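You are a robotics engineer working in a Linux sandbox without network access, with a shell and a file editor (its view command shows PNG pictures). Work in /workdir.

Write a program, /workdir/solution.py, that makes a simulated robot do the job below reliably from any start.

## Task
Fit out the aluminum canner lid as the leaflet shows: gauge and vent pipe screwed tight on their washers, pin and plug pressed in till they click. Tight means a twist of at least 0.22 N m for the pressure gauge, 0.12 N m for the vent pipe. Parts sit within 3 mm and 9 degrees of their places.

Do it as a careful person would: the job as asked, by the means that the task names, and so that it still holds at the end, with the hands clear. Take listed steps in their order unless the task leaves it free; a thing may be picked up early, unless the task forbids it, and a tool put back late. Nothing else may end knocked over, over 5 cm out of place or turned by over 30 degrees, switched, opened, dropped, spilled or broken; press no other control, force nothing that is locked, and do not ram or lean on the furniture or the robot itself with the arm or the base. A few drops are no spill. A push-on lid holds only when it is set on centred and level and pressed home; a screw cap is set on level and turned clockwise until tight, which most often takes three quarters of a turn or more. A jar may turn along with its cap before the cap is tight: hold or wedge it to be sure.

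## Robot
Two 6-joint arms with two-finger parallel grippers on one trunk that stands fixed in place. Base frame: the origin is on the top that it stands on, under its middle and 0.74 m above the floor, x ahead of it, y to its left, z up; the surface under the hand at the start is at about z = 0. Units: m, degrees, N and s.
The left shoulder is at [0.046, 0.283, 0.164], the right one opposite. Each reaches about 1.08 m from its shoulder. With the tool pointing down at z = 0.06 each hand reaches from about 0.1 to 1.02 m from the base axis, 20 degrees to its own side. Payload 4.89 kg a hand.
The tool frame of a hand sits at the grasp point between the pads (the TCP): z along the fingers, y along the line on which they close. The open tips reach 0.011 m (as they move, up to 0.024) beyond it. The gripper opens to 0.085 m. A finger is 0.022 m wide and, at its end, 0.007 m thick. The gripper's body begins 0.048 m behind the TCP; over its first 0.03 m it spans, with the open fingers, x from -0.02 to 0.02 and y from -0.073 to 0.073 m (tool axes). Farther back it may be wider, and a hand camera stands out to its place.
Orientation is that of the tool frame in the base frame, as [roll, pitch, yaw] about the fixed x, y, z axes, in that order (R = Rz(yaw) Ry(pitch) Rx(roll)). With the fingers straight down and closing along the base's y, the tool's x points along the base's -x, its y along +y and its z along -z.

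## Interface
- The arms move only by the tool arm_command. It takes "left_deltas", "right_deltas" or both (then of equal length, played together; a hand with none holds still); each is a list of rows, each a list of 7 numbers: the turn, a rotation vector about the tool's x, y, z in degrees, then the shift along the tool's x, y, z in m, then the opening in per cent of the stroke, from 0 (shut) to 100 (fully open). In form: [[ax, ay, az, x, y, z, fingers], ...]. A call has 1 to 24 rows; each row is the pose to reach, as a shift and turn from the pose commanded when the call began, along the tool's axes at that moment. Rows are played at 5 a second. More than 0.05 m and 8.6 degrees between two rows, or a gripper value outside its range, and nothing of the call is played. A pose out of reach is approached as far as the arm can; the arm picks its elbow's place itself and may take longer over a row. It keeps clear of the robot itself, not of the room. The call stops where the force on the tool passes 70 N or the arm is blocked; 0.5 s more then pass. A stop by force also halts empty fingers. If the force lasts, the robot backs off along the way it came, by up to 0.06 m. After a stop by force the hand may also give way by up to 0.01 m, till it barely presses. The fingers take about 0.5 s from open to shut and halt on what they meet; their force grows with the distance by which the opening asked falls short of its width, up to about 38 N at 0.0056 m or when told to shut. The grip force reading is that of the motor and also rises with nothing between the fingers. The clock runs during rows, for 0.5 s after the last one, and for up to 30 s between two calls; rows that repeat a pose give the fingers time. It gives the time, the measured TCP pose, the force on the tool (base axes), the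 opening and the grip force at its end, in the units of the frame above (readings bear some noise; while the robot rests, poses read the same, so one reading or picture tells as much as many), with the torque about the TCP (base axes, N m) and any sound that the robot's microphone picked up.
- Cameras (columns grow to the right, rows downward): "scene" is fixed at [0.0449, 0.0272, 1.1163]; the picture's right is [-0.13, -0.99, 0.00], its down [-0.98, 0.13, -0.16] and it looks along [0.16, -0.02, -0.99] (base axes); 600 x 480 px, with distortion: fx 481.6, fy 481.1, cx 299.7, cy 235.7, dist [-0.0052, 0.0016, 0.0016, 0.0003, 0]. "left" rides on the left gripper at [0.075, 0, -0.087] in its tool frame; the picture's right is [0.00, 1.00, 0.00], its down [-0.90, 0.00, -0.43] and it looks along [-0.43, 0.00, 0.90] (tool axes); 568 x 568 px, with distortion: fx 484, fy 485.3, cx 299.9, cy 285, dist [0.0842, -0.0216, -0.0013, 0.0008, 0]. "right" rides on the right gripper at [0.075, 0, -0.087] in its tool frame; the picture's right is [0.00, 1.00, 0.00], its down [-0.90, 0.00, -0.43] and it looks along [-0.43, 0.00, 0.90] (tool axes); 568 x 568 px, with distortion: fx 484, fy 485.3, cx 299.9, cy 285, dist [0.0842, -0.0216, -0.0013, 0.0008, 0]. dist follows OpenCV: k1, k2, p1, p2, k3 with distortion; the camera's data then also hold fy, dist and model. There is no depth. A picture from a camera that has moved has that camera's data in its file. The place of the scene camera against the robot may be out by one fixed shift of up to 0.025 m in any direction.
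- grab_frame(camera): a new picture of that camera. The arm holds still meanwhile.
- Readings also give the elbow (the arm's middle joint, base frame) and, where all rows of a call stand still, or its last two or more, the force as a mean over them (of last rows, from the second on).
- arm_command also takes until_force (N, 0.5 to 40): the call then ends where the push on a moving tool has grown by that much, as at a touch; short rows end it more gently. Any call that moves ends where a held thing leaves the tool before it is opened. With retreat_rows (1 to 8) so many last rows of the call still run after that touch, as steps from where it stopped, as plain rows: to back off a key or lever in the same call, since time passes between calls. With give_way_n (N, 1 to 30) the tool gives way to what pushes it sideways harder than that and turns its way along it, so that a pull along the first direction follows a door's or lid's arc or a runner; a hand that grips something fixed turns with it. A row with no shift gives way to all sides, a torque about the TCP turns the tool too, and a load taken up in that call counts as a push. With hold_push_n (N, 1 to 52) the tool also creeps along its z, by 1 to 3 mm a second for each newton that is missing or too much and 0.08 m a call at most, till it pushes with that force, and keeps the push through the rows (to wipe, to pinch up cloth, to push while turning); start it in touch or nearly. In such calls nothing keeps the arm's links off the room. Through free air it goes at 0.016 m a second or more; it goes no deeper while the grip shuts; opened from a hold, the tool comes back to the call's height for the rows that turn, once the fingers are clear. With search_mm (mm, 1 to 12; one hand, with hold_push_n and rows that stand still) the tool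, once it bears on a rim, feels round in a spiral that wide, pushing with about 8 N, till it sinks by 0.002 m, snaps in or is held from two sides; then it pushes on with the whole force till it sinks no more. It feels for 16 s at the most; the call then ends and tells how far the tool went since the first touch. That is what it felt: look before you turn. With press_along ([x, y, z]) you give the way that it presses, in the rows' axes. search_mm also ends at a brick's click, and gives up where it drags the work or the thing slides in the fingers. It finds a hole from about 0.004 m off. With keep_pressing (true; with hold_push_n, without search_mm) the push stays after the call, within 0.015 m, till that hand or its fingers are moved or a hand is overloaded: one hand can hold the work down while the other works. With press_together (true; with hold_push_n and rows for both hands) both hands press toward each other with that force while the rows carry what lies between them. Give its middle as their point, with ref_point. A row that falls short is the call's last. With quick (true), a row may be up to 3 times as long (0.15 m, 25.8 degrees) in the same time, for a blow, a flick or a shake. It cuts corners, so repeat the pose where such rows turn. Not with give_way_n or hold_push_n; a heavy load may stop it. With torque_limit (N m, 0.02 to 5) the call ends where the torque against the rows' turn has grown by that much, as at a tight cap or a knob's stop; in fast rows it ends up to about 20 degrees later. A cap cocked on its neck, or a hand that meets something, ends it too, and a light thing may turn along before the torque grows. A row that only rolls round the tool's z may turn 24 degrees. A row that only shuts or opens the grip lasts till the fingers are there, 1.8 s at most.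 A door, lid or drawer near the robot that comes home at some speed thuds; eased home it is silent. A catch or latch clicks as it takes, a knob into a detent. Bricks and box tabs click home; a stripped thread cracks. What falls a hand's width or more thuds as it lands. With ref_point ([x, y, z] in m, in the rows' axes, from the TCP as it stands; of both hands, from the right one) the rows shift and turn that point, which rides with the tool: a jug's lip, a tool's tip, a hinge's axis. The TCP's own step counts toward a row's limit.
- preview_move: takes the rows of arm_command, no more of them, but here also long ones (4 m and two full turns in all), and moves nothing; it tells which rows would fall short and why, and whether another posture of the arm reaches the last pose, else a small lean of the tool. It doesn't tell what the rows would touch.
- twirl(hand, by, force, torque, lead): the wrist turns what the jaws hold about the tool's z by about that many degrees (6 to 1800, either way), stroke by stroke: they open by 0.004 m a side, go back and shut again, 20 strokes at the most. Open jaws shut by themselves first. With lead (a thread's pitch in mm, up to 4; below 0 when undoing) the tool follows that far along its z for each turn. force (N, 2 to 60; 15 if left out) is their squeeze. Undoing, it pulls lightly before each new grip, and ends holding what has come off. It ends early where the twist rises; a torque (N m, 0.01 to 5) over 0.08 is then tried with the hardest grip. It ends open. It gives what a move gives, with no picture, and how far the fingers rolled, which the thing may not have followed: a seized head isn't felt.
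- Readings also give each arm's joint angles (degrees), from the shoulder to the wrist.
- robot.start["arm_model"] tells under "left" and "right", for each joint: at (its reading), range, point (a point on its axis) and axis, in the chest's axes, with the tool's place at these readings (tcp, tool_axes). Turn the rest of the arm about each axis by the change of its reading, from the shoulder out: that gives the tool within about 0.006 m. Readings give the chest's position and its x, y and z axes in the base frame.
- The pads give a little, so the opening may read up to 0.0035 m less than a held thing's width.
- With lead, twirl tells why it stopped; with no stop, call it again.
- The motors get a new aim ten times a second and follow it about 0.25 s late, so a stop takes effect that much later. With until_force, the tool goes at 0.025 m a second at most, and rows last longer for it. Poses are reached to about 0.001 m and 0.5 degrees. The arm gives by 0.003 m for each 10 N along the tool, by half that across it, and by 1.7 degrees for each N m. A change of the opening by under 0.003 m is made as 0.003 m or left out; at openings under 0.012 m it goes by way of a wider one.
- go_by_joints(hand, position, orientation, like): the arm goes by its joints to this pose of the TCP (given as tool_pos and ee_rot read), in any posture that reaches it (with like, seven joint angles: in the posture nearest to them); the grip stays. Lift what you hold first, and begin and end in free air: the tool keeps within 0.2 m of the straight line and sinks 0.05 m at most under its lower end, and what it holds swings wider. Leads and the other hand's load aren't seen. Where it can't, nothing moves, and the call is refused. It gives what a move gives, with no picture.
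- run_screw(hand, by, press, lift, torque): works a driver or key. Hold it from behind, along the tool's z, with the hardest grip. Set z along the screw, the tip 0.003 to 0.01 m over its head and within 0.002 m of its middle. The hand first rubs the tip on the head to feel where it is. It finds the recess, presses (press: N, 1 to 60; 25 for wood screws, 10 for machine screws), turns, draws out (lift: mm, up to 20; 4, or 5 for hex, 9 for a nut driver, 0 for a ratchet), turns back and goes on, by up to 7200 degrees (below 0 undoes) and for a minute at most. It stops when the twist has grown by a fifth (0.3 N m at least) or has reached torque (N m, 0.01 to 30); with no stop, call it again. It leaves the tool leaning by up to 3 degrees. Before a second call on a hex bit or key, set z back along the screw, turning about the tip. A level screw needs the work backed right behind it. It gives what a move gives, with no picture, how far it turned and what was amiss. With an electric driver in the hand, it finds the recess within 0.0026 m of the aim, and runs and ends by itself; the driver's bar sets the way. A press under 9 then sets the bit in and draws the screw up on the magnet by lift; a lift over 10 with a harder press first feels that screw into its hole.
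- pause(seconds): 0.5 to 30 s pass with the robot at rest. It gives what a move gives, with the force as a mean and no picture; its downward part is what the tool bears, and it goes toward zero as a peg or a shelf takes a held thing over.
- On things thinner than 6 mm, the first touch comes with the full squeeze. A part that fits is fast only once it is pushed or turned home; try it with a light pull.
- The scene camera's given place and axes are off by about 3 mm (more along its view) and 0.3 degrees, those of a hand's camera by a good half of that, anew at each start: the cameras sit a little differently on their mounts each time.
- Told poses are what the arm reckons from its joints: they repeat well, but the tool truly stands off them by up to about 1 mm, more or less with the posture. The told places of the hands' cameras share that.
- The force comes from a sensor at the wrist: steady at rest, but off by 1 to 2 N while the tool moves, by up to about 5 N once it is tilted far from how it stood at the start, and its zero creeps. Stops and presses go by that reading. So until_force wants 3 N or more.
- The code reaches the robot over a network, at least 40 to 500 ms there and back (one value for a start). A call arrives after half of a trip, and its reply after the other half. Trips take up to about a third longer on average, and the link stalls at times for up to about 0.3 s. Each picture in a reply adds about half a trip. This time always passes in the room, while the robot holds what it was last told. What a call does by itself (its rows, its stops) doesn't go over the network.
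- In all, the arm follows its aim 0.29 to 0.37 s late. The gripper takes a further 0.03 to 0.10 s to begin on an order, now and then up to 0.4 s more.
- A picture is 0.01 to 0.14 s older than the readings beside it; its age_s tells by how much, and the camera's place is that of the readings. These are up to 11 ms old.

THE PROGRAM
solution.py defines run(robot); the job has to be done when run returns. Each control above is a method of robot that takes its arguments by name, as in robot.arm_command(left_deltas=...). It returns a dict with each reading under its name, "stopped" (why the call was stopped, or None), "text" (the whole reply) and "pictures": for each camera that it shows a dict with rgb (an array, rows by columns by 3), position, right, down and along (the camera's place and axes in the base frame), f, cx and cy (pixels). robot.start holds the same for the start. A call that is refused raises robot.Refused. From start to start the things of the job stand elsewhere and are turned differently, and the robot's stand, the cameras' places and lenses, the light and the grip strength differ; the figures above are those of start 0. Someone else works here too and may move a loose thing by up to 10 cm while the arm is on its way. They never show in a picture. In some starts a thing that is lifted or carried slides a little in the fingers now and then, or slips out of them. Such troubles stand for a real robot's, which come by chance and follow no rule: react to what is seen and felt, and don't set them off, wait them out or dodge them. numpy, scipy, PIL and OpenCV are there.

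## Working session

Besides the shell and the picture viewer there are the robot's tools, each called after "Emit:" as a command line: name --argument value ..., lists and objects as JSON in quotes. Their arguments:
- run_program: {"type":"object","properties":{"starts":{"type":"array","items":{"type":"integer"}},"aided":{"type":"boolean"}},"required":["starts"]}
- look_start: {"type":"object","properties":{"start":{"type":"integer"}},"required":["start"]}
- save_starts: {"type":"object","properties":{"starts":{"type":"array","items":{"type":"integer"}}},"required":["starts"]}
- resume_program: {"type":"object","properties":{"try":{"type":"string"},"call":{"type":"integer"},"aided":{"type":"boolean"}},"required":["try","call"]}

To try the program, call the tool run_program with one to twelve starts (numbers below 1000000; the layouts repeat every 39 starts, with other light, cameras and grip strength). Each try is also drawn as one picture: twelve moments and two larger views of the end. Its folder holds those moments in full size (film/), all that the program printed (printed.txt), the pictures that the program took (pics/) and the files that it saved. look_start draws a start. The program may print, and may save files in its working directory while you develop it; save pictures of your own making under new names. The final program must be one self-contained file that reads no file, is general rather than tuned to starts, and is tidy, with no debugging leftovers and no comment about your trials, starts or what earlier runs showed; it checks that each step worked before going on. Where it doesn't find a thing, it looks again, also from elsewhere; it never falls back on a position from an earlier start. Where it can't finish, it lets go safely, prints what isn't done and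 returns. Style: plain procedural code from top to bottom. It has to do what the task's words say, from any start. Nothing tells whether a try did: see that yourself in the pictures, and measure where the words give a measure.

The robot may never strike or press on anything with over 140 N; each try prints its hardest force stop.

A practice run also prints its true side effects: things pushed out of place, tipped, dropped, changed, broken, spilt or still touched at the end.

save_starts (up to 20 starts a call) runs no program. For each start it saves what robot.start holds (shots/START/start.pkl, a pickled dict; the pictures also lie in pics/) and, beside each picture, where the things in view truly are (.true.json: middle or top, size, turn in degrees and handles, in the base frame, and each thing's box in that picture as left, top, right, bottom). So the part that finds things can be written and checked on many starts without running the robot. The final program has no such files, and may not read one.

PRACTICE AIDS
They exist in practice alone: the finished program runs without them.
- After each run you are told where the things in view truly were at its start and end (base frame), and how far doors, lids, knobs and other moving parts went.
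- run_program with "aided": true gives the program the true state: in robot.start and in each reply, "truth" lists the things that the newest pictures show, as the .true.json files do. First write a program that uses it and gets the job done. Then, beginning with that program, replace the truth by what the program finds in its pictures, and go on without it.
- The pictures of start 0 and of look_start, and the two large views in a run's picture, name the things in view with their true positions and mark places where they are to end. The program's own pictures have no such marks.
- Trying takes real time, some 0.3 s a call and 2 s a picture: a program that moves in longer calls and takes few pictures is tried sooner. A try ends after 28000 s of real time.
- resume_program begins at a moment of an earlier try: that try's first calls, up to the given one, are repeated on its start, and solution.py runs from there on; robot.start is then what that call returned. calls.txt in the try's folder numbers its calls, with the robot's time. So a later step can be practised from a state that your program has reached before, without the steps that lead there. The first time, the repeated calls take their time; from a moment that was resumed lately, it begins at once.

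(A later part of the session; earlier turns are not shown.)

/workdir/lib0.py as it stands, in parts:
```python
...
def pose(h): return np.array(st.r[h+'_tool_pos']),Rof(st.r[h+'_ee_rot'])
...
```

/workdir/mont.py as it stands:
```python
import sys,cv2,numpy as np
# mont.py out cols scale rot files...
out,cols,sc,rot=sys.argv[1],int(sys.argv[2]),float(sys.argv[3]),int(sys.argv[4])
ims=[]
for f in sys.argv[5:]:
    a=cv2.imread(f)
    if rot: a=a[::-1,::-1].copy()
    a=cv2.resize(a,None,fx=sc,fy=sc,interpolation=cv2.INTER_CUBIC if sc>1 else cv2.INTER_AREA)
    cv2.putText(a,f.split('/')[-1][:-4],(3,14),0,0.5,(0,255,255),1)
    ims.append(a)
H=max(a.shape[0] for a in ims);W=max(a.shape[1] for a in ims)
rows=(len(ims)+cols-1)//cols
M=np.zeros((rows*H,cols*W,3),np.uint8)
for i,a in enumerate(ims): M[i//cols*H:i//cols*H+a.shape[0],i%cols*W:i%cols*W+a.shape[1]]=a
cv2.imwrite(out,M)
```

View /workdir/v/a.png

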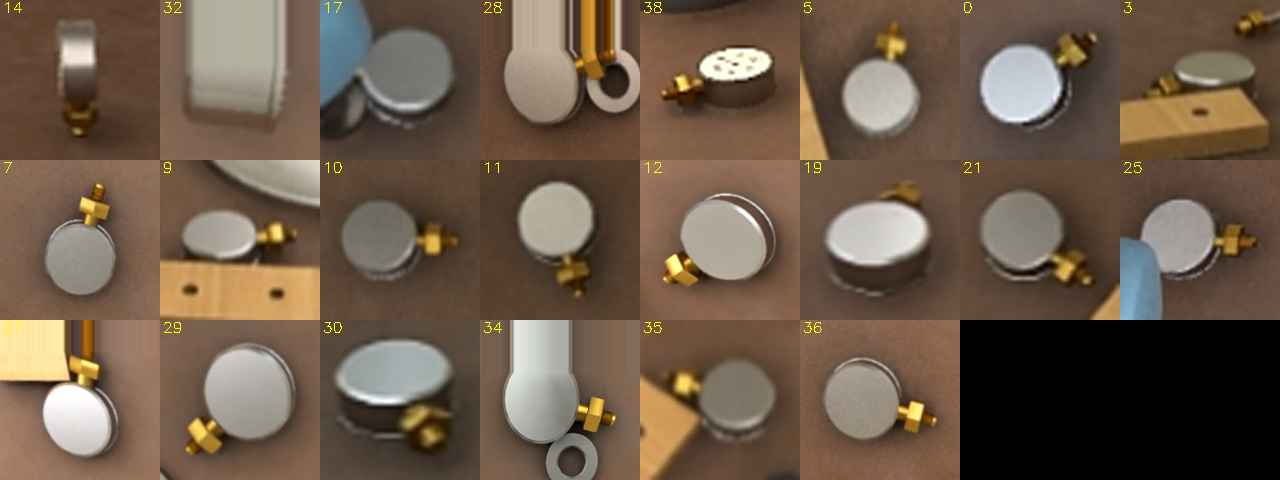

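```bash
cd /workdir; mkdir -p src; cat > src/a_head.py <<'E'
"""Fits out the canner lid in the leaflet's order: plug and pin, washers, vent pipe, gauge, regulator, rings.

Lengths are in metres and angles in degrees. A pose is a pair of a position and a rotation matrix.
"""
import itertools

import cv2
import numpy as np
from scipy.optimize import least_squares, minimize
from scipy.spatial.transform import Rotation

MM = 0.001
HANDS = ("left", "right")
UP = np.array([0.0, 0.0, 1.0])
cell = {}


# ---------------------------------------------------------------- geometry

def turn(axis, angle):
    """The rotation by an angle about the axis 'x', 'y' or 'z'."""
    return Rotation.from_euler(axis, angle, degrees=True).as_matrix()


def tool_axes(yaw, lean=0.0):
    """Fingers down, the hand camera facing the heading yaw; a positive lean tips the fingers that way."""
    return turn("z", yaw) @ turn("y", 180 - lean)


def heading(vector):
    return float(np.degrees(np.arctan2(vector[1], vector[0])))


def direction(yaw):
    return np.array([np.cos(np.radians(yaw)), np.sin(np.radians(yaw)), 0.0])


def wrap(angle, period=360.0):
    return (angle + period / 2) % period - period / 2


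def angle_between(a, b):
    return float(np.degrees(np.arccos(np.clip(a @ b / norm(a) / norm(b), -1, 1))))


def norm(vector):
    return float(np.linalg.norm(vector))


def compose(outer, inner):
    return outer[0] + outer[1] @ inner[0], outer[1] @ inner[1]


def invert(pose):
    return -pose[1].T @ pose[0], pose[1].T


def shifted(pose, shift):
    return pose[0] + shift, pose[1]


def place(pose, points):
    """Points given in a pose's own axes, in the outer frame."""
    return np.asarray(points) @ pose[1].T + pose[0]

E
cat > src/b_kin.py <<'E'

# ---------------------------------------------------------------- the arms

UPPER_ARM, FOREARM, ARM_OFFSET, WRIST, HAND_LENGTH = 0.425, 0.392, 0.134, 0.100, 0.242
CAMERA_PLACE = np.array([0.075, 0.0, -0.0875])
CAMERA_AXES = np.array([[0.0, -0.9027, -0.4303], [1.0, 0.0, 0.0], [0.0, -0.4303, 0.9027]])
STROKE = 0.085


def read_arms(start):
    """Takes each arm's shoulder axis and joint ranges from the robot's own model."""
    cell["base"], cell["range"] = {}, {}
    for hand in HANDS:
        model = start["arm_model"][hand]
        cell["base"][hand] = np.array(start["chest position"]) + model["point"][0]
        cell["range"][hand] = np.delete(np.array(model["range"]), 2, axis=0)


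def mirror(hand):
    """The right arm is the left one's mirror image."""
    return np.array([1.0, 1.0 if hand == "left" else -1.0, 1.0])


def forward(hand, joints):
    """For rows of six joint angles: the TCP, the tool's axes and the points that the links run through."""
    q = np.radians(np.atleast_2d(joints)).T[..., None]
    ahead = np.cos(q[0]) * [1, 0, 0] - np.sin(q[0]) * [0, 1, 0]
    aside = np.cross(UP, ahead)
    pitch = q[1] + q[2] - q[3]
    elbow = UPPER_ARM * (np.sin(q[1]) * ahead + np.cos(q[1]) * UP)
    wrist = elbow + FOREARM * (np.sin(q[1] + q[2]) * ahead + np.cos(q[1] + q[2]) * UP)
    link = np.cos(pitch) * ahead - np.sin(pitch) * UP
    z = np.sin(q[4]) * np.cross(aside, link) - np.cos(q[4]) * aside
    x = -np.cos(q[5]) * link + np.sin(q[5]) * np.cross(z, link)
    knee = wrist - ARM_OFFSET * aside
    last = knee + WRIST * link
    points = [0 * ahead - 0.14 * UP, 0 * ahead, -0.145 * aside, elbow - 0.145 * aside, elbow, wrist, knee, last,
              last + 0.12 * z, last + HAND_LENGTH * z]
    flip = mirror(hand)
    points = np.stack(points, axis=1) * flip + cell["base"][hand]
    axes = np.stack([x, np.cross(z, x), z], axis=2) * flip[:, None] * flip
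    return points[:, -1], axes, points[:, :-1]


def inverse(hand, positions, axes):
    """Joint angles with the elbow up for rows of poses; NaN where a pose is out of reach."""
    flip = mirror(hand)
    axes = np.reshape(axes, (-1, 3, 3)) * flip[:, None] * flip
    x, z = axes[:, :, 0], axes[:, :, 2]
    last = (np.reshape(positions, (-1, 3)) - cell["base"][hand]) * flip - HAND_LENGTH * z
    with np.errstate(invalid="ignore"):
        pan = -np.arctan2(last[:, 1], last[:, 0]) - np.arcsin(ARM_OFFSET / np.hypot(last[:, 0], last[:, 1]))
        ahead = np.stack([np.cos(pan), -np.sin(pan), 0 * pan], axis=1)
        pitch = np.arctan2(-np.sum(z * ahead, axis=1), -z[:, 2])
        swing = np.arccos(-np.sum(z * np.cross(UP, ahead), axis=1))
        link = np.cos(pitch)[:, None] * ahead - np.sin(pitch)[:, None] * UP
        wrist = last - WRIST * link
        out, high = np.sum(wrist * ahead, axis=1), wrist[:, 2]
        bend = np.arccos((out ** 2 + high ** 2 - UPPER_ARM ** 2 - FOREARM ** 2) / (2 * UPPER_ARM * FOREARM))
    lift = np.arctan2(out, high) - np.arctan2(FOREARM * np.sin(bend), UPPER_ARM + FOREARM * np.cos(bend))
    roll = np.arctan2(np.sum(x * np.cross(z, link), axis=1), -np.sum(x * link, axis=1))
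    joints = np.degrees(np.stack([pan, lift, bend, lift + bend - pitch, swing, roll], axis=1))
    joints[:, 0] = wrap(joints[:, 0])
    return joints

E
cat > t3.py <<'E'
import pickle,sys
exec(open('src/a_head.py').read()+open('src/b_kin.py').read())
np.set_printoptions(precision=4,suppress=True,linewidth=150)
def proj(p,X):
    C=np.array([p['right'],p['down'],p['along']]); Y=(X-p['position'])@C.T
    return np.c_[p['cx']+p['f']*Y[:,0]/Y[:,2],p['cy']+p['f']*Y[:,1]/Y[:,2]],Y[:,2]
ims=[]
for s in [29,3,9,38,1,16]:
    d=pickle.load(open(f'shots/{s}/start.pkl','rb')); read_arms(d)
    p=d['pictures']['scene']; im=cv2.resize(p['rgb'][...,::-1],None,fx=1,fy=1).copy()
    def circ(X,r,col):
        uv,z=proj(p,np.atleast_2d(X))
        for (u,v),zz in zip(uv,z):
            if zz>0.1: cv2.circle(im,(int(u),int(v)),int(p['f']*r/zz),col,1)
    for h in HANDS:
        q=np.delete(d['arm_model'][h]['at'],2); P,A,pts=forward(h,q)
        if s in(29,3): print(P[0]-d[h+'_tool_pos'],Rotation.from_matrix(A[0]).as_euler('xyz',degrees=True),inverse(h,P,A)-q)
        for X,r in zip(pts[0],[.075,.07,.07,.07,.06,.05,.05,.05,.04]): circ(X,r,(0,255,0))
        circ(P[0]+A[0]@[0.08,0,-0.097],0.028,(0,0,255))
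    circ(np.array([0,0,0.02]),0.055,(0,255,255))
    circ(np.array([[0.03,0,0.1],[-0.03,0,0.1],[-0.09,0,0.1]]),0.035,(0,255,255))
    circ(np.linspace([-0.02,0,0.12],[-0.2,0,0.7],8),0.025,(0,255,255))
    ims.append(im)
cv2.imwrite('v/a.png',np.vstack([np.hstack(ims[:3]),np.hstack(ims[3:])]))
E
python3 t3.py
```

```text
[-0.0002 -0.      0.0001] [179.9803   0.0362 179.94  ] [[-0. -0.  0.  0.  0. -0.]]
[-0.0001 -0.      0.0001] [179.9892   0.028  180.    ] [[-0. -0.  0.  0.  0.  0.]]
[-0.0001  0.0001 -0.0002] [ 179.9948    0.0085 -179.87  ] [[-0. -0.  0.  0.  0.  0.]]
[-0.0001  0.0001  0.0001] [-179.955    -0.0296 -179.95  ] [[ 0.  0. -0. -0.  0.  0.]]
```

View /workdir/v/a.png

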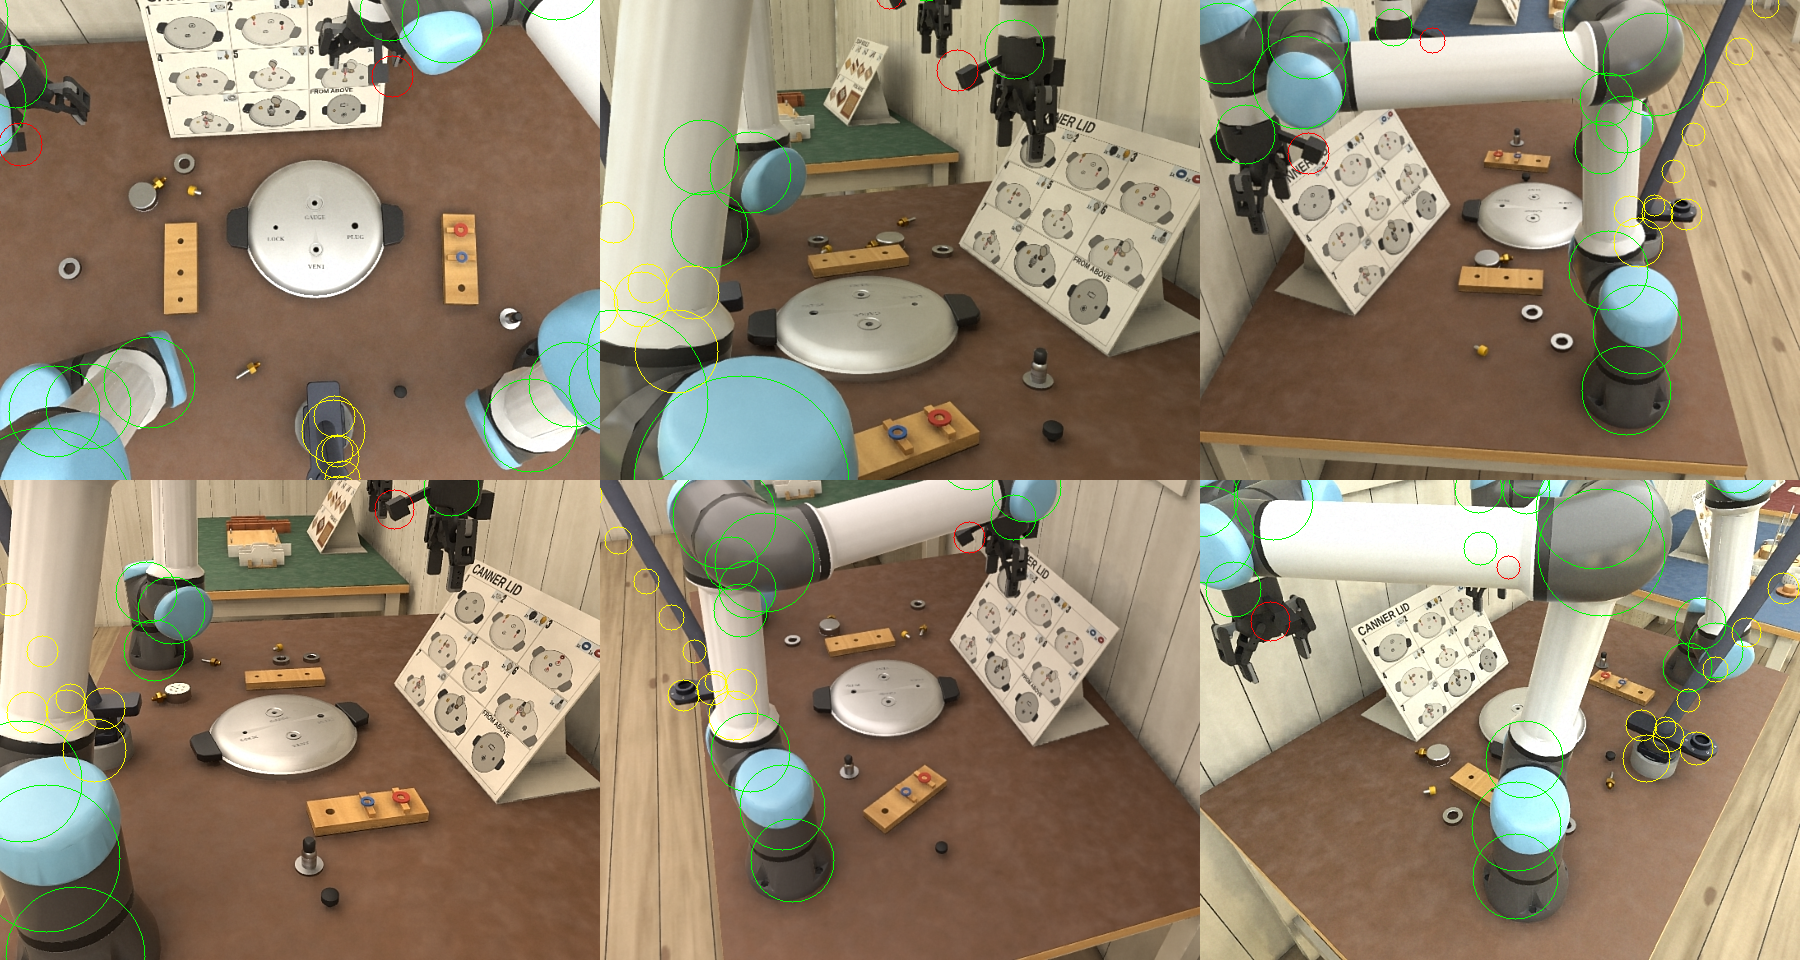

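```bash
cd /workdir; cat > src/c_clear.py <<'E'

# ---------------------------------------------------------------- clearance

# For each link between two of forward()'s points: its radius and how many balls stand for it.
LINKS = [(0.066, 3), (0.068, 4), (0.056, 9), (0.068, 4), (0.046, 9), (0.056, 4), (0.054, 3), (0.043, 4)]


def tip_reach(width):
    """How far the finger tips reach beyond the TCP at an opening."""
    return np.sqrt(0.05715 ** 2 - (width / 2 - 0.0054) ** 2) - 0.0328


def hand_balls(width):
    """Balls (x, y, z, radius) that fill the gripper and its camera, in the tool's axes."""
    tip, half = tip_reach(width), width / 2
    balls = [(0, 0, -0.068, 0.022), (0, 0, -0.108, 0.039), (0.078, 0, -0.092, 0.025), (0.045, 0, -0.112, 0.018)]
    for side in (-1, 1):
        balls += [(x, side * (half + 0.0035), tip - back, 0.0035)
                  for x in (-0.0075, 0, 0.0075) for back in (0.0035, 0.011, 0.019, 0.027)]
        balls += [(x, side * (half + out), tip - back, radius)
                  for x in (-0.005, 0.005) for out, back, radius in ((0.009, 0.041, 0.010), (0.016, 0.056, 0.014))]
        balls += [(0, side * 0.028, -0.068, 0.021), (0, side * 0.052, -0.068, 0.021), (0, side * 0.042, -0.092, 0.022)]
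    return np.array(balls)


def arm_balls(hand, joints, width, load=None):
    """Centres and radii of balls that fill an arm and its load, and the link that each belongs to."""
    tcp, axes, points = forward(hand, joints)
    centres, radii, links = [], [], []
    for i, (radius, count) in enumerate(LINKS):
        share = np.linspace(0, 1, count)[None, :, None]
        centres.append(points[:, i:i + 1] * (1 - share) + points[:, i + 1:i + 2] * share)
        radii += [radius] * count
        links += [i] * count
    own = hand_balls(width) if load is None else np.vstack([hand_balls(width), load])
    centres.append(tcp[:, None] + np.einsum("nij,kj->nki", axes, own[:, :3]))
    return np.concatenate(centres, axis=1), np.r_[radii, own[:, 3]], np.r_[links, [len(LINKS)] * len(own)]


def box(pose, *size):
    return pose, np.array(size) / 2


def cylinder(pose, radius, height):
    return pose, np.array([radius, height / 2])


def distance_to(solid, points):
    """Signed distance from points to a box or a cylinder."""
    (centre, axes), half = solid
    local = (points - centre) @ axes
    if len(half) == 2:
        local = np.stack([np.hypot(local[..., 0], local[..., 1]), local[..., 2]], axis=-1)
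    beyond = np.abs(local) - half
    return np.linalg.norm(np.maximum(beyond, 0), axis=-1) + np.minimum(beyond.max(axis=-1), 0)


def trunk_solids():
    """The robot's foot, its bracket and the mast that leans back from it."""
    upright = np.eye(3)
    return [cylinder((np.array([0, 0, 0.04]), upright), 0.05, 0.08),
            box((np.array([-0.02, 0, 0.093]), upright), 0.2, 0.056, 0.03),
            cylinder((np.array([-0.14, 0, 0.6]), turn("y", -16)), 0.025, 1.04)]


def clearance(hand, joints, width, solids, load=None):
    """For rows of joint angles: the gap between the arm and the solids, the robot itself and the table."""
    joints = np.atleast_2d(joints)
    low, high = cell["range"][hand].T
    possible = np.all((joints > low + 1.5) & (joints < high - 1.5), axis=1) & (joints[:, 2] > 12)
    possible &= np.abs(joints[:, 4] - 90) < 72
    gaps = np.full(len(joints), -1.0)
    if not possible.any():
        return gaps
    centres, radii, links = arm_balls(hand, joints[possible], width, load)
    bulky = (links > 1) & (radii > 0.015)
    gap = (centres[:, bulky, 2] - radii[bulky]).min(axis=1)
    moving = links > 0
    for solid in solids + trunk_solids():
        gap = np.minimum(gap, (distance_to(solid, centres[:, moving]) - radii[moving]).min(axis=1))
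    other = HANDS[hand == "left"]
    other_centres, other_radii, other_links = arm_balls(other, joints_of(other), width_of(other))
    big = other_radii > 0.012
    pairs = [(links > 1, other_centres[:, big], other_radii[big]),
             (links > 5, centres[:, links < 3], radii[links < 3]),
             (links > 7, centres[:, links == 4], radii[links == 4])]
    for mine, theirs, their_radii in pairs:
        own = centres[:, mine]
        squared = (own ** 2).sum(2)[:, :, None] + (theirs ** 2).sum(2)[:, None] - 2 * own @ theirs.transpose(0, 2, 1)
        apart = np.sqrt(np.maximum(squared, 0)) - radii[mine][:, None] - their_radii
        gap = np.minimum(gap, apart.min(axis=(1, 2)))
    gaps[possible] = gap
    return gaps

E
cat > devkit.py <<'E'

import pickle as _pk, time as _tm
class _Rec:
    def __init__(s,r): s._r=r; s.start=r.start; s.Refused=r.Refused; s._f=open('log.pkl','wb'); _pk.dump(('start',{},r.start),s._f); s.n=0; s.truth={}; s._t(r.start)
    def _t(s,r):
        s.last_truth=r.get('truth') or []
        for t in s.last_truth: s.truth[t['name']]=t
    def __getattr__(s,n):
        f=getattr(s._r,n)
        def g(**k):
            r=f(**k); _pk.dump((n,k,r),s._f); s._f.flush(); s._t(r); s.n+=1
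            return r
        return g
np.set_printoptions(precision=4,suppress=True,linewidth=170)
E
cat > e4.py <<'E'
def joints_of(hand): return np.delete(cell['now'][hand+'_joint angles'],2)
def width_of(hand): return cell['now'][hand+'_grip_width']
def pose_of(hand):
    return np.array(cell['now'][hand+'_tool_pos']),Rotation.from_euler('xyz',cell['now'][hand+'_ee_rot'],degrees=True).as_matrix()
def play(hand,poses,**kw):
    for i in range(0,len(poses),20):
        inv=invert(pose_of(hand)); rows=[]
        for p in poses[i:i+20]:
            d,R=compose(inv,p); rows.append([*map(float,Rotation.from_matrix(R).as_rotvec(degrees=True)),*map(float,d),cell['g'][hand]])
        cell['now']=cell['robot'].arm_command(**{hand+'_deltas':rows},**kw)
        if cell['now']['stopped']: break
    return cell['now']
def jgo(hand,q):
    q0=joints_of(hand); P,A,_=forward(hand,np.linspace(q0,q,30))
    L=np.linalg.norm(np.diff(P,axis=0),axis=1).max()*29; W=max(Rotation.from_matrix(A[:-1].transpose(0,2,1)@A[1:]).magnitude())*57.3*29
    n=int(max(L/0.04,W/7,np.abs(q-q0).max()/8))+1
    P,A,_=forward(hand,np.linspace(q0,q,n+1)[1:]); r=play(hand,list(zip(P,A)))
    if r['stopped'] or np.abs(joints_of(hand)-q).max()>1: print('JGO',r['stopped'],joints_of(hand),q)
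def go(hand,pose):
    q=inverse(hand,*pose)[0]
    if not clearance(hand,q,0.085,[])[0]>0.0: print('skip',pose[0],q); return False
    jgo(hand,q); return True
def line(hand,pose,step=0.03,**kw):
    p,R=pose_of(hand); n=int(norm(pose[0]-p)/step)+1
    return play(hand,[(p+(pose[0]-p)*(i+1)/n,pose[1]) for i in range(n)],**kw)
def grip(hand,w):
    cell['g'][hand]=float(np.clip(w/0.085*100,0,100)); return play(hand,[pose_of(hand)]*2)
def view(c,dist,yaw,lean):
    R=tool_axes(yaw,lean); return np.array(c)-dist*R@CAMERA_AXES[:,2]-R@CAMERA_PLACE,R
PARK=np.array([-150,-20,120,100,90,-60.])
def setup(robot):
    robot=_Rec(robot); cell.update(robot=robot,now=robot.start,g={'left':100,'right':100}); read_arms(robot.start); return robot
E
cat > e4b.py <<'E'
def run(robot):
    robot=setup(robot)
    lid=np.array(robot.truth['aluminum lid']['centre'])+[0,0,0.015]
    for h in HANDS:
        p,R=pose_of(h); line(h,(np.array([0.42,p[1],0.36]),R))
    jgo('right',PARK); robot.grab_frame(camera='right'); robot.grab_frame(camera='scene')
    for h in HANDS:
        s=mirror(h)[1]
        go(h,(np.array([0.40,0.1*s,0.3]),tool_axes(0)))
        for yaw in [0,-50,-110,-170,110]:
            for dist,lean in [(0.17,-15),(0.22,0),(0.3,-25)]:
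                if go(h,view(lid,dist,yaw*s,lean)): robot.grab_frame(camera=h)
        if h=='left':
            for yaw,lean in [(-150,0),(-100,10),(-120,-20),(180,20)]:
                if go(h,view([0.02,0,0.09],0.3,yaw,lean)): robot.grab_frame(camera=h); print('pole',robot.n)
        spot=np.array([0.42,0.52*s,0.06])
        go(h,(np.array([0.40,0.1*s,0.3]),tool_axes(0)));go(h,(spot,tool_axes(0)))
        for w,lean in [(0.085,0),(0.06,0),(0.04,0),(0.02,0),(0.0,0),(0.02,30),(0.02,-55)]:
            R=tool_axes(0 if lean>=0 else -90*s,lean)
            go(h,(spot,R)); grip(h,w); robot.grab_frame(camera=h)
            z=tip_reach(w)*np.cos(np.radians(lean))+0.011*abs(np.sin(np.radians(lean)))
            line(h,(np.r_[spot[:2],z+0.004],R)); f0=np.array(cell['now'][h+'_ft_force'])
            r=line(h,(np.r_[spot[:2],z-0.006],R),step=0.0006,until_force=3)
            print(h,w,lean,'pred',round(z,4),r['stopped'],r[h+'_tool_pos'],r[h+'_ft_force']-f0,r[h+'_grip_width'])
            if w==0.04:
                print(r['text'])
                for k in range(3):
                    r=line(h,shifted(pose_of(h),-0.001*UP)); print('   ',r[h+'_tool_pos'],r[h+'_ft_force']-f0)
            line(h,(spot,R))
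        grip(h,0.085);go(h,(spot+[0,0,0.2],tool_axes(0))); jgo(h,PARK); robot.grab_frame(camera=h)
E
cat src/a_head.py src/b_kin.py src/c_clear.py devkit.py e4.py e4b.py > solution.py
```

```text
(no output)
```

Emit:
run_program --starts '[29]' --aided true

```text
start 29: the program ran to its end; ended at 253 s after 189 calls; force stops 0; side effects: none; picture: runs/007_start29/film.png
truly, at the start (base frame, m): aluminum lid middle [0.357, -0.004, 0.016], turned -91.0 degrees; red washer middle [0.335, -0.275, 0.028], turned -94.0 degrees; blue washer middle [0.283, -0.271, 0.028], turned -94.0 degrees; weight regulator middle [0.168, -0.354, 0.024], turned -168.0 degrees; weight ring middle [0.498, 0.245, 0.005], turned 90.0 degrees; weight ring middle [0.3, 0.46, 0.005], turned 73.0 degrees; pressure gauge middle [0.443, 0.313, 0.012], turned -140.0 degrees; vent pipe middle [0.097, 0.13, 0.009], turned -150.0 degrees; lock pin middle [0.44, 0.224, 0.009], turned -111.0 degrees; safety plug middle [0.049, -0.139, 0.01], turned 73.0 degrees; leaflet middle [0.654, 0.064, 0.133], turned -89.0 degrees; fitting block middle [0.29, 0.25, 0.009], turned -90.0 degrees; washer block middle [0.283, -0.271, 0.013], turned -94.0 degrees
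truly, at the end (base frame, m): aluminum lid middle [0.357, -0.004, 0.016], turned -91.0 degrees; red washer middle [0.335, -0.275, 0.028], turned -94.0 degrees; blue washer middle [0.283, -0.271, 0.028], turned -94.0 degrees; weight regulator middle [0.168, -0.354, 0.024], turned -168.0 degrees; weight ring middle [0.498, 0.245, 0.005], turned 90.0 degrees; weight ring middle [0.3, 0.46, 0.005], turned 73.0 degrees; pressure gauge middle [0.443, 0.313, 0.012], turned -140.0 degrees; vent pipe middle [0.097, 0.13, 0.009], turned -150.0 degrees; lock pin middle [0.44, 0.224, 0.009], turned -111.0 degrees; safety plug middle [0.049, -0.139, 0.01], turned 73.0 degrees
long as the tool got [0.42, -0.52, 0.011] [ 0.6 -0.3  1.1] 0.0852
right 0.06 0 pred 0.0188 stopped in row 10 (right hand): the force on the tool changed by as much as was asked; the commanded pose now lies on the row's line, as far along as the tool got [0.4198, -0.5205, 0.0191] [ 0.1 -0.3  0.5] 0.06
right 0.04 0 pred 0.0225 stopped in row 10 (right hand): the force on the tool changed by as much as was asked; the commanded pose now lies on the row's line, as far along as the tool got [0.4206, -0.5203, 0.0226] [ 0.1 -0.5 -0.1] 0.04
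time: 207.7
left_tool_pos: [-0.1674, 0.7085, 0.2523]
left_ee_rot: [179.9, -0.4, -90.3]
left_ft_force: [1.0, 0.4, -0.1]
left_ft_torque: [-0.07, 0.15, -0.01]
left_grip_width: 0.0848
left_gripper_force: 0.1
left_joint angles: [-149.4, -19.6, 0.0, 119.9, 100.2, 90.4, -59.6]
left_elbow: [0.186, 0.353, 0.5642]
right_tool_pos: [0.4206, -0.5203, 0.0226]
right_ee_rot: [179.8, 0.0, -179.7]
right_ft_force: [0.2, -0.3, 0.5]
right_ft_torque: [0.05, 0.05, 0.01]
right_grip_width: 0.04
right_gripper_force: 0.1
right_joint angles: [-36.6, 3.8, 0.0, 141.7, 145.4, 89.9, -36.9]
right_elbow: [0.0869, -0.4313, 0.5881]
right joints allow a turn about the tool's z of: [210.0, -130.0]
chest position: [-0.0001, -0.0, 0.1641]
chest axes: [[1.0, 0.0, 0.0], [0.0, 1.0, 0.0], [0.0, 0.0, 1.0]]
stopped in row 10 (right hand): the force on the tool changed by as much as was asked; the commanded pose now lies on the row's line, as far along as the tool got
    [0.4206, -0.5203, 0.0225] [-0.2  0.2  2.6]
    [0.4206, -0.5204, 0.0225] [-1.   0.3  5.6]
    [0.4206, -0.5205, 0.0224] [-1.6  0.4  8.1]
right 0.02 0 pred 0.0242 stopped in row 9 (right hand): the force on the tool changed by as much as was asked; the commanded pose now lies on the row's line, as far along as the tool got [0.42, -0.5195, 0.0244] [ 1.2  0.4 -0.4] 0.02
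right 0.0 0 pred 0.0241 stopped in row 8 (right hand): the force on the tool changed by as much as was asked; the commanded pose now lies on the row's line, as far along as the tool got [0.4196, -0.52, 0.0239] [ 0.2 -0.1  0.8] 0.0
JGO None [-53.   -6.7 159.5 171.9  67.3 -49. ] [-53.83    -7.0518 159.8227 171.587   66.1944 -49.8295]
right 0.02 30 pred 0.0264 None [0.4206, -0.5204, 0.0582] [-0.2  0.1  0.1] 0.02
right 0.02 -55 pred 0.0229 stopped in row 9 (right hand): the force on the tool changed by as much as was asked; the commanded pose now lies on the row's line, as far along as the tool got [0.4197, -0.5199, 0.0227] [-0.5 -0.5  0.4] 0.0204
```

```bash
cd /workdir; R=runs/007_start29; grep -E "pred|JGO|skip|pole|^    " $R/printed.txt | sed 's/stopped in row.*tool got/T/' | cut -c1-160; cat > logs.py <<'E'
import pickle
def load(d):
    f=open(d+'/log.pkl','rb'); L=[]
    while True:
        try: L.append(pickle.load(f))
        except EOFError: return L
E
python3 -c "
from logs import load
L=load('$R')
for i,(n,k,r) in enumerate(L):
    if n=='grab_frame': print(i,k['camera'][0],end='; ')
"; ls $R/pics/*.png | wc -l; python3 mont.py v/a.png 10 0.33 1 $(ls $R/pics/*.png | grep -v scene)
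```

```text
pole 42
pole 44
skip [ 0.0141 -0.0103  0.2808] [ 84.6081   0.97    96.7168  81.1605 101.4251 -33.7273]
pole 46
left 0.085 0 pred 0.0107 T [0.4203, 0.52, 0.0113] [-0.3  0.6  0.4] 0.0852
left 0.06 0 pred 0.0188 T [0.4208, 0.5198, 0.0191] [-0.2 -0.2  0.3] 0.0604
left 0.04 0 pred 0.0225 T [0.4197, 0.52, 0.0227] [-0.5 -0.1  0.5] 0.0404
    [0.4197, 0.52, 0.0227] [-0.6 -0.3  3.5]
    [0.4197, 0.5201, 0.0226] [-1.4 -0.7  6.2]
    [0.4197, 0.5202, 0.0226] [-2.1 -1.1  8.8]
left 0.02 0 pred 0.0242 T [0.4202, 0.5193, 0.0243] [ 0.1 -0.1  0.7] 0.0204
left 0.0 0 pred 0.0241 T [0.4208, 0.5195, 0.0243] [-0.2  0.3  1. ] 0.0
left 0.02 30 pred 0.0264 None [0.4207, 0.52, 0.0594] [ 0.1 -0.1  0. ] 0.02
left 0.02 -55 pred 0.0229 T [0.4197, 0.5201, 0.0232] [-0.3  0.1  0.4] 0.0204
right 0.085 0 pred 0.0107 T [0.42, -0.52, 0.011] [ 0.6 -0.3  1.1] 0.0852
right 0.06 0 pred 0.0188 T [0.4198, -0.5205, 0.0191] [ 0.1 -0.3  0.5] 0.06
right 0.04 0 pred 0.0225 T [0.4206, -0.5203, 0.0226] [ 0.1 -0.5 -0.1] 0.04
    [0.4206, -0.5203, 0.0225] [-0.2  0.2  2.6]
    [0.4206, -0.5204, 0.0225] [-1.   0.3  5.6]
    [0.4206, -0.5205, 0.0224] [-1.6  0.4  8.1]
right 0.02 0 pred 0.0242 T [0.42, -0.5195, 0.0244] [ 1.2  0.4 -0.4] 0.02
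right 0.0 0 pred 0.0241 T [0.4196, -0.52, 0.0239] [ 0.2 -0.1  0.8] 0.0
JGO None [-53.   -6.7 159.5 171.9  67.3 -49. ] [-53.83    -7.0518 159.8227 171.587   66.1944 -49.8295]
right 0.02 30 pred 0.0264 None [0.4206, -0.5204, 0.0582] [-0.2  0.1  0.1] 0.02
right 0.02 -55 pred 0.0229 T [0.4197, -0.5199, 0.0227] [-0.5 -0.5  0.4] 0.0204
5 r; 6 s; 9 l; 11 l; 13 l; 15 l; 17 l; 19 l; 21 l; 23 l; 25 l; 27 l; 29 l; 31 l; 35 l; 37 l; 39 l; 42 l; 44 l; 46 l; 52 l; 58 l; 64 l; 73 l; 79 l; 85 l; 94 l; 101 l; 105 r; 107 r; 109 r; 111 r; 113 r; 115 r; 117 r; 119 r; 121 r; 123 r; 125 r; 127 r; 131 r; 133 r; 135 r; 140 r; 146 r; 152 r; 161 r; 167 r; 173 r; 182 r; 189 r; 54
```

View /workdir/v/a.png

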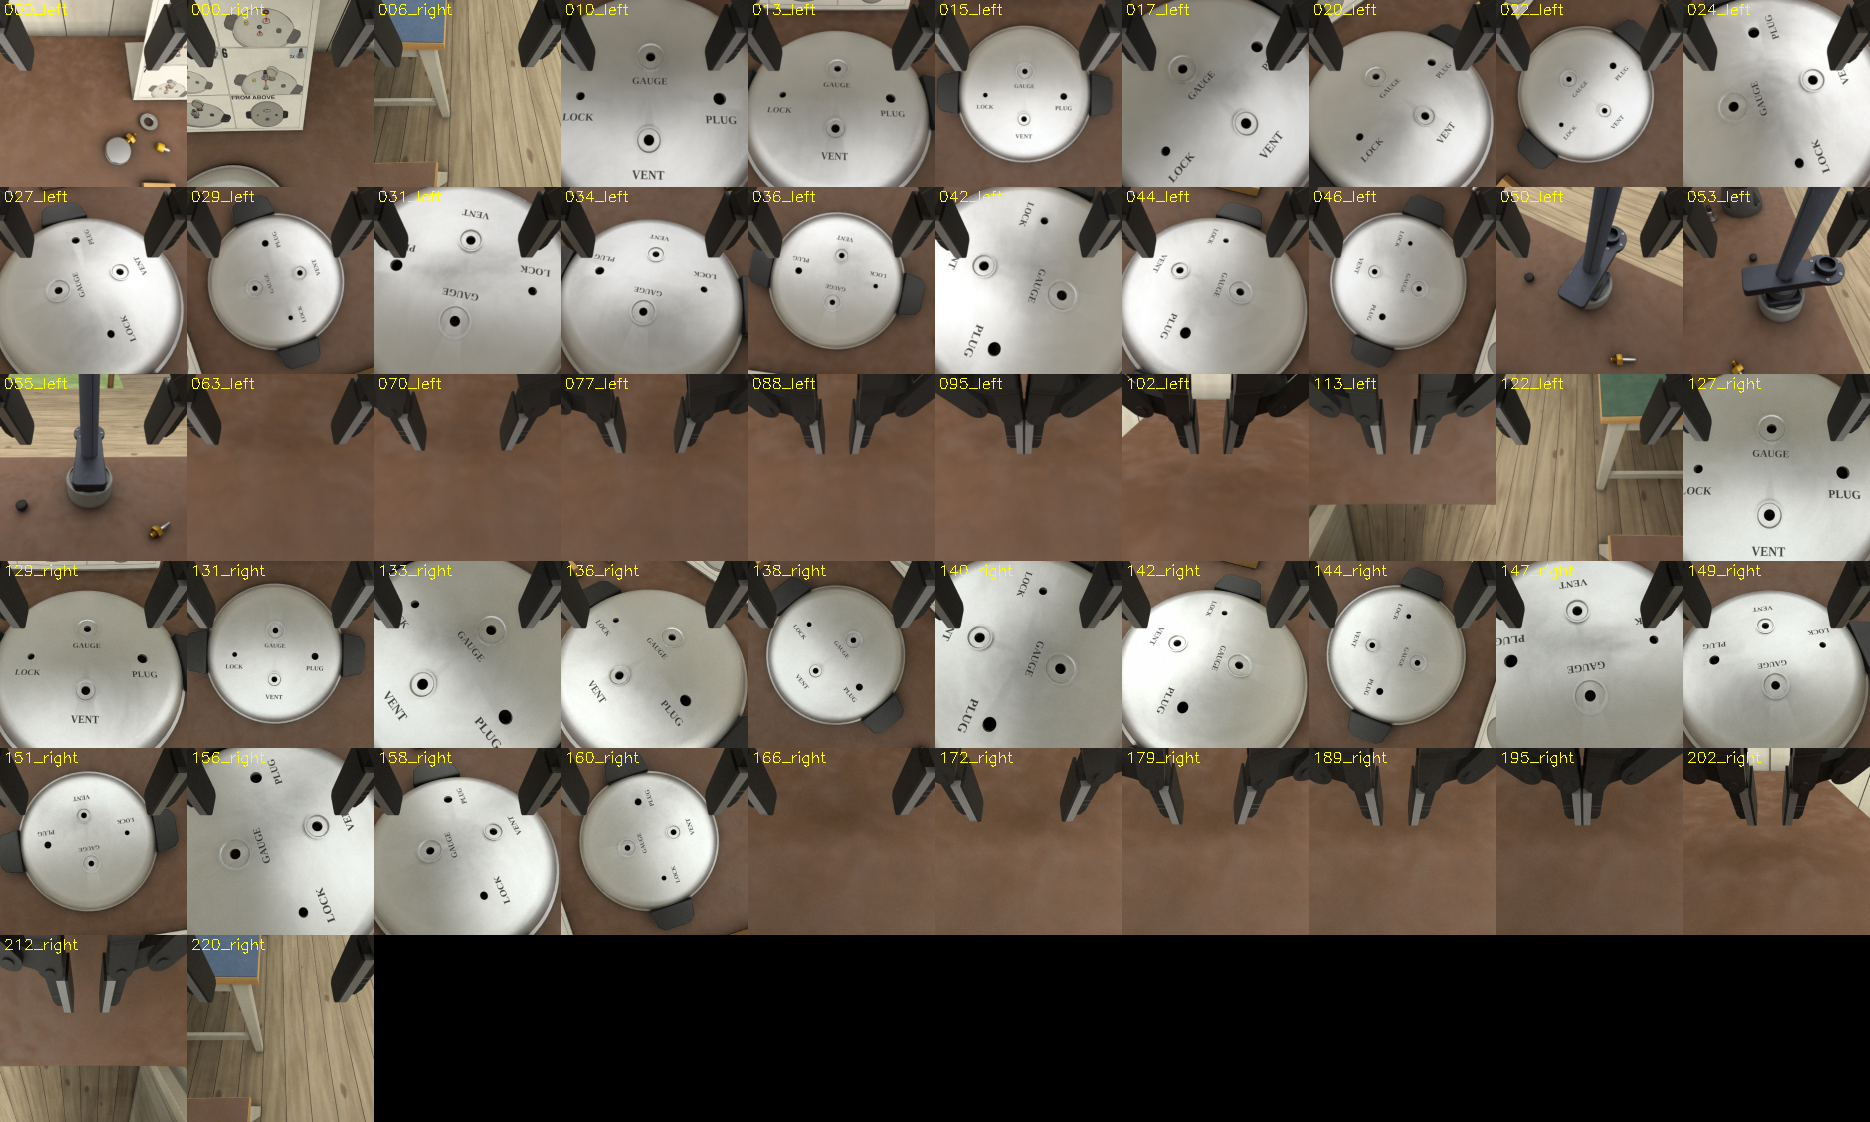

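```bash
cd /workdir; cat > t4.py <<'E'
exec(open('src/a_head.py').read()+open('src/b_kin.py').read())
np.set_printoptions(precision=2,suppress=True,linewidth=170)
from logs import load
L=load('runs/007_start29')
for i in (80,81,82): print(i,L[i][0],[l for l in L[i][2]['text'].split('\n') if not l.startswith(('right','chest','left_'))],L[i][2].get('left_joint angles'))
def K(p): return np.array([[p['f'],0,p['cx']],[0,p['fy'],p['cy']],[0,0,1]])
def proj(p,pose,X):
    Y=(X-pose[0])@pose[1]
    return cv2.projectPoints(Y,np.zeros(3),np.zeros(3),K(p),p['dist'])[0][:,0]
c=np.array([0.357,-0.004,0.03]); H0=c+np.array([[0,0.08,0],[0,-0.07,0],[0.04,0,0],[-0.045,0,0]])
for h in HANDS:
    obs=[];last=None
    for i,(n,k,r) in enumerate(L):
        if n!='grab_frame': last=r; continue
        if k['camera']!=h or not (9<=i<=39 or 105<=i<=135): continue
        p=r['pictures'][h]; told=(p['position'],np.array([p['right'],p['down'],p['along']]).T)
        tool=(np.array(last[h+'_tool_pos']),Rotation.from_euler('xyz',last[h+'_ee_rot'],degrees=True).as_matrix())
        rel=compose(invert(tool),told)
        if h=='left': print(i,rel[0]*1000,Rotation.from_matrix(CAMERA_AXES.T@rel[1]).as_rotvec(degrees=True))
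        g=p['rgb'].astype(float).mean(2); U=proj(p,told,H0); uv=[]
        for u in U:
            x,y=int(u[0]),int(u[1])
            if not(30<x<538 and 30<y<538) or (y>330 and abs(x-300)>140): uv.append([np.nan]*2); continue
            w=g[y-30:y+30,x-30:x+30]; n_,lab,stt,cen=cv2.connectedComponentsWithStats((w<0.3*np.median(w)).astype(np.uint8))
            j=1+np.argmax(stt[1:,4]); m=cv2.dilate((lab==j).astype(np.uint8),np.ones((5,5)))
            ww=np.clip((0.45*np.median(w)-w)/(0.3*np.median(w)),0,1)*m; yy,xx=np.mgrid[:60,:60]
            uv.append([x-30+(ww*xx).sum()/ww.sum(),y-30+(ww*yy).sum()/ww.sum()])
        obs.append((p,told,compose(tool,(CAMERA_PLACE,CAMERA_AXES)),np.array(uv)))
    for mode in (1,2):
      for nrot in (1,0):
        def res(x):
            fix=(x[:3]*MM,Rotation.from_rotvec(x[3:6]*nrot,degrees=True).as_matrix()); H=H0+x[6:].reshape(4,3)*MM
            return np.nan_to_num(np.concatenate([(proj(o[0],compose(o[mode],fix),H)-o[3]).ravel() for o in obs]))
        s=least_squares(lambda x:np.r_[res(x),x[3:6]*0.01],np.zeros(18),loss='soft_l1')
        print(h,mode,nrot,'rms',np.sqrt(np.mean(res(s.x)**2)).round(2),s.x[:6],'H',((H0+s.x[6:].reshape(4,3)*MM-c*[1,1,0])*1000).ravel())
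        if nrot and mode==1: print(res(s.x).reshape(-1,4,2).mean(1).T)
E
python3 t4.py
```

```text
80 arm_command ['time: 106.1', "left joints allow a turn about the tool's z of: [130.0, -210.0]"] [-36.4, 2.8, 0.0, 141.5, 144.2, 90.3, -36.4]
81 arm_command ['time: 108.4', "left joints allow a turn about the tool's z of: [130.0, -210.0]", "stopped in row 8 (left hand): the force on the tool changed by as much as was asked; the commanded pose now lies on the row's line, as far along as the tool got"] [-36.2, 3.5, 0.0, 141.7, 145.2, 90.3, -36.2]
82 arm_command ['time: 109.4', "left joints allow a turn about the tool's z of: [130.0, -210.0]"] [-36.8, -2.7, 0.0, 139.5, 136.8, 89.8, -36.7]
9 [ 75.88   0.72 -87.35] [-0.15 -0.07  0.03]
11 [ 75.59   0.89 -87.32] [-0.09  0.    0.02]
13 [ 75.69   0.65 -87.07] [-0.07  0.05  0.14]
15 [ 76.25  -0.19 -87.27] [-0.1   0.02  0.07]
17 [ 76.06  -0.06 -87.4 ] [0.01 0.08 0.09]
19 [ 75.99  -0.11 -87.22] [-0.04  0.03  0.03]
21 [ 75.4   -0.98 -87.15] [0.05 0.11 0.08]
23 [ 75.75  -0.97 -87.4 ] [0.04 0.06 0.1 ]
25 [ 75.66  -1.3  -86.99] [0.02 0.12 0.15]
27 [ 74.64  -0.72 -87.68] [ 0.08 -0.02  0.03]
29 [ 74.55  -0.99 -87.49] [ 0.17 -0.01  0.03]
31 [ 75.24  -0.73 -87.32] [0.06 0.02 0.07]
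35 [ 74.08   0.34 -87.49] [ 0.05 -0.15  0.09]
37 [ 73.99   0.54 -87.52] [ 0.04 -0.12  0.06]
39 [ 74.41   0.44 -87.72] [-0.02 -0.11  0.05]
left 1 1 rms 0.36 [ 0.32  0.74 -1.78 -0.13  0.21  0.24] H [ -1.85  74.73  29.45  -5.8  -73.39  29.27  42.17  -0.68  29.22 -47.9    1.78  29.59]
[[ 0.05 -0.14 -0.04 -0.36  0.38  0.04  0.12  0.42 -0.13 -0.53  0.48 -0.16  0.19 -0.16  0.01]
 [ 0.11  0.03 -0.29 -0.12  0.26 -0.29 -0.28  0.43  0.04  0.08 -0.22  0.42  0.22 -0.44 -0.  ]]
left 1 0 rms 0.49 [ 1.14  1.28 -2.14  0.   -0.   -0.  ] H [ -2.12  74.78  29.64  -5.52 -73.46  29.47  42.19  -0.51  29.43 -47.93   1.61  29.77]
left 2 1 rms 0.44 [-0.01  0.96 -1.97 -0.04  0.27  0.1 ] H [ -1.82  73.92  29.77  -5.25 -74.29  29.21  42.47  -1.29  29.37 -47.62   0.83  29.82]
left 2 0 rms 0.57 [ 1.04  1.14 -2.14 -0.   -0.    0.  ] H [ -1.89  73.95  29.84  -5.16 -74.32  29.33  42.49  -1.25  29.43 -47.64   0.76  29.85]
right 1 1 rms 0.95 [-0.88 -0.79  3.63 -0.13 -0.08  0.53] H [ -1.37  74.04  29.72  -6.04 -74.58  29.29  42.51  -2.08  29.12 -48.17   0.93  29.82]
[[-0.08  0.2   0.38 -0.85 -0.28  0.15  1.64  0.83 -0.11  0.95 -0.1  -0.33 -0.17  0.29 -0.36]
 [ 0.13  0.19 -0.44 -1.13 -0.06  0.3   0.23  0.06  0.36 -0.35 -0.06  0.11  0.01 -0.07 -0.28]]
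right 1 0 rms 0.98 [-1.18 -0.24  3.35  0.   -0.   -0.  ] H [ -2.09  74.07  29.84  -5.36 -74.67  29.46  42.52  -1.68  29.33 -48.2    0.49  29.99]
right 2 1 rms 0.88 [-1.15 -0.48  2.71 -0.07 -0.01  0.31] H [ -1.9   74.66  29.93  -5.68 -74.19  29.32  42.48  -1.32  29.25 -48.33   1.22  30.03]
right 2 0 rms 0.89 [-1.18 -0.21  2.62 -0.   -0.    0.  ] H [ -2.31  74.65  30.    -5.28 -74.21  29.42  42.48  -1.08  29.36 -48.33   0.96  30.12]
```

```bash
cd /workdir; python3 -c "
from logs import load
L=load('runs/007_start29')
for i in (83,84,85,86,87,88,171,172,174,175): print(i,L[i][0],[l for l in L[i][2]['text'].split('\n') if not l.startswith(('right','chest','left'))],L[i][2].get('left_joint angles' if i<100 else 'right_joint angles'),L[i][2].get('left_tool_pos' if i<100 else 'right_tool_pos'))
"; R=runs/007_start29/pics; python3 mont.py v/a.png 3 1 0 $R/050_left.png $R/053_left.png $R/055_left.png
```

```text
83 arm_command ['time: 111.0'] [-53.7, -6.9, 0.0, 159.6, 171.3, 66.3, -49.4] [0.4206, 0.52, 0.0594]
84 arm_command ['time: 112.3'] [-53.7, -6.8, 0.0, 159.6, 171.4, 66.3, -49.4] [0.4207, 0.52, 0.0594]
85 grab_frame ['taken'] None None
86 arm_command ['time: 113.2'] [-53.7, -6.8, 0.0, 159.6, 171.4, 66.3, -49.4] [0.4207, 0.52, 0.0594]
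87 arm_command ['time: 115.0'] [-53.7, -6.8, 0.0, 159.6, 171.4, 66.3, -49.4] [0.4207, 0.52, 0.0594]
88 arm_command ['time: 115.8'] [-53.7, -6.8, 0.0, 159.6, 171.4, 66.3, -49.4] [0.4207, 0.52, 0.0594]
171 arm_command ['time: 225.8'] [-53.0, -6.7, 0.0, 159.5, 171.9, 67.3, -49.0] [0.4205, -0.5205, 0.0593]
172 arm_command ['time: 227.1'] [-53.0, -6.7, 0.0, 159.5, 171.9, 67.3, -49.0] [0.4205, -0.5205, 0.0593]
174 arm_command ['time: 228.0'] [-53.0, -6.4, 0.0, 159.6, 172.3, 67.3, -49.0] [0.4206, -0.5204, 0.0582]
175 arm_command ['time: 229.8'] [-53.0, -6.4, 0.0, 159.6, 172.4, 67.3, -49.0] [0.4206, -0.5204, 0.0582]
```

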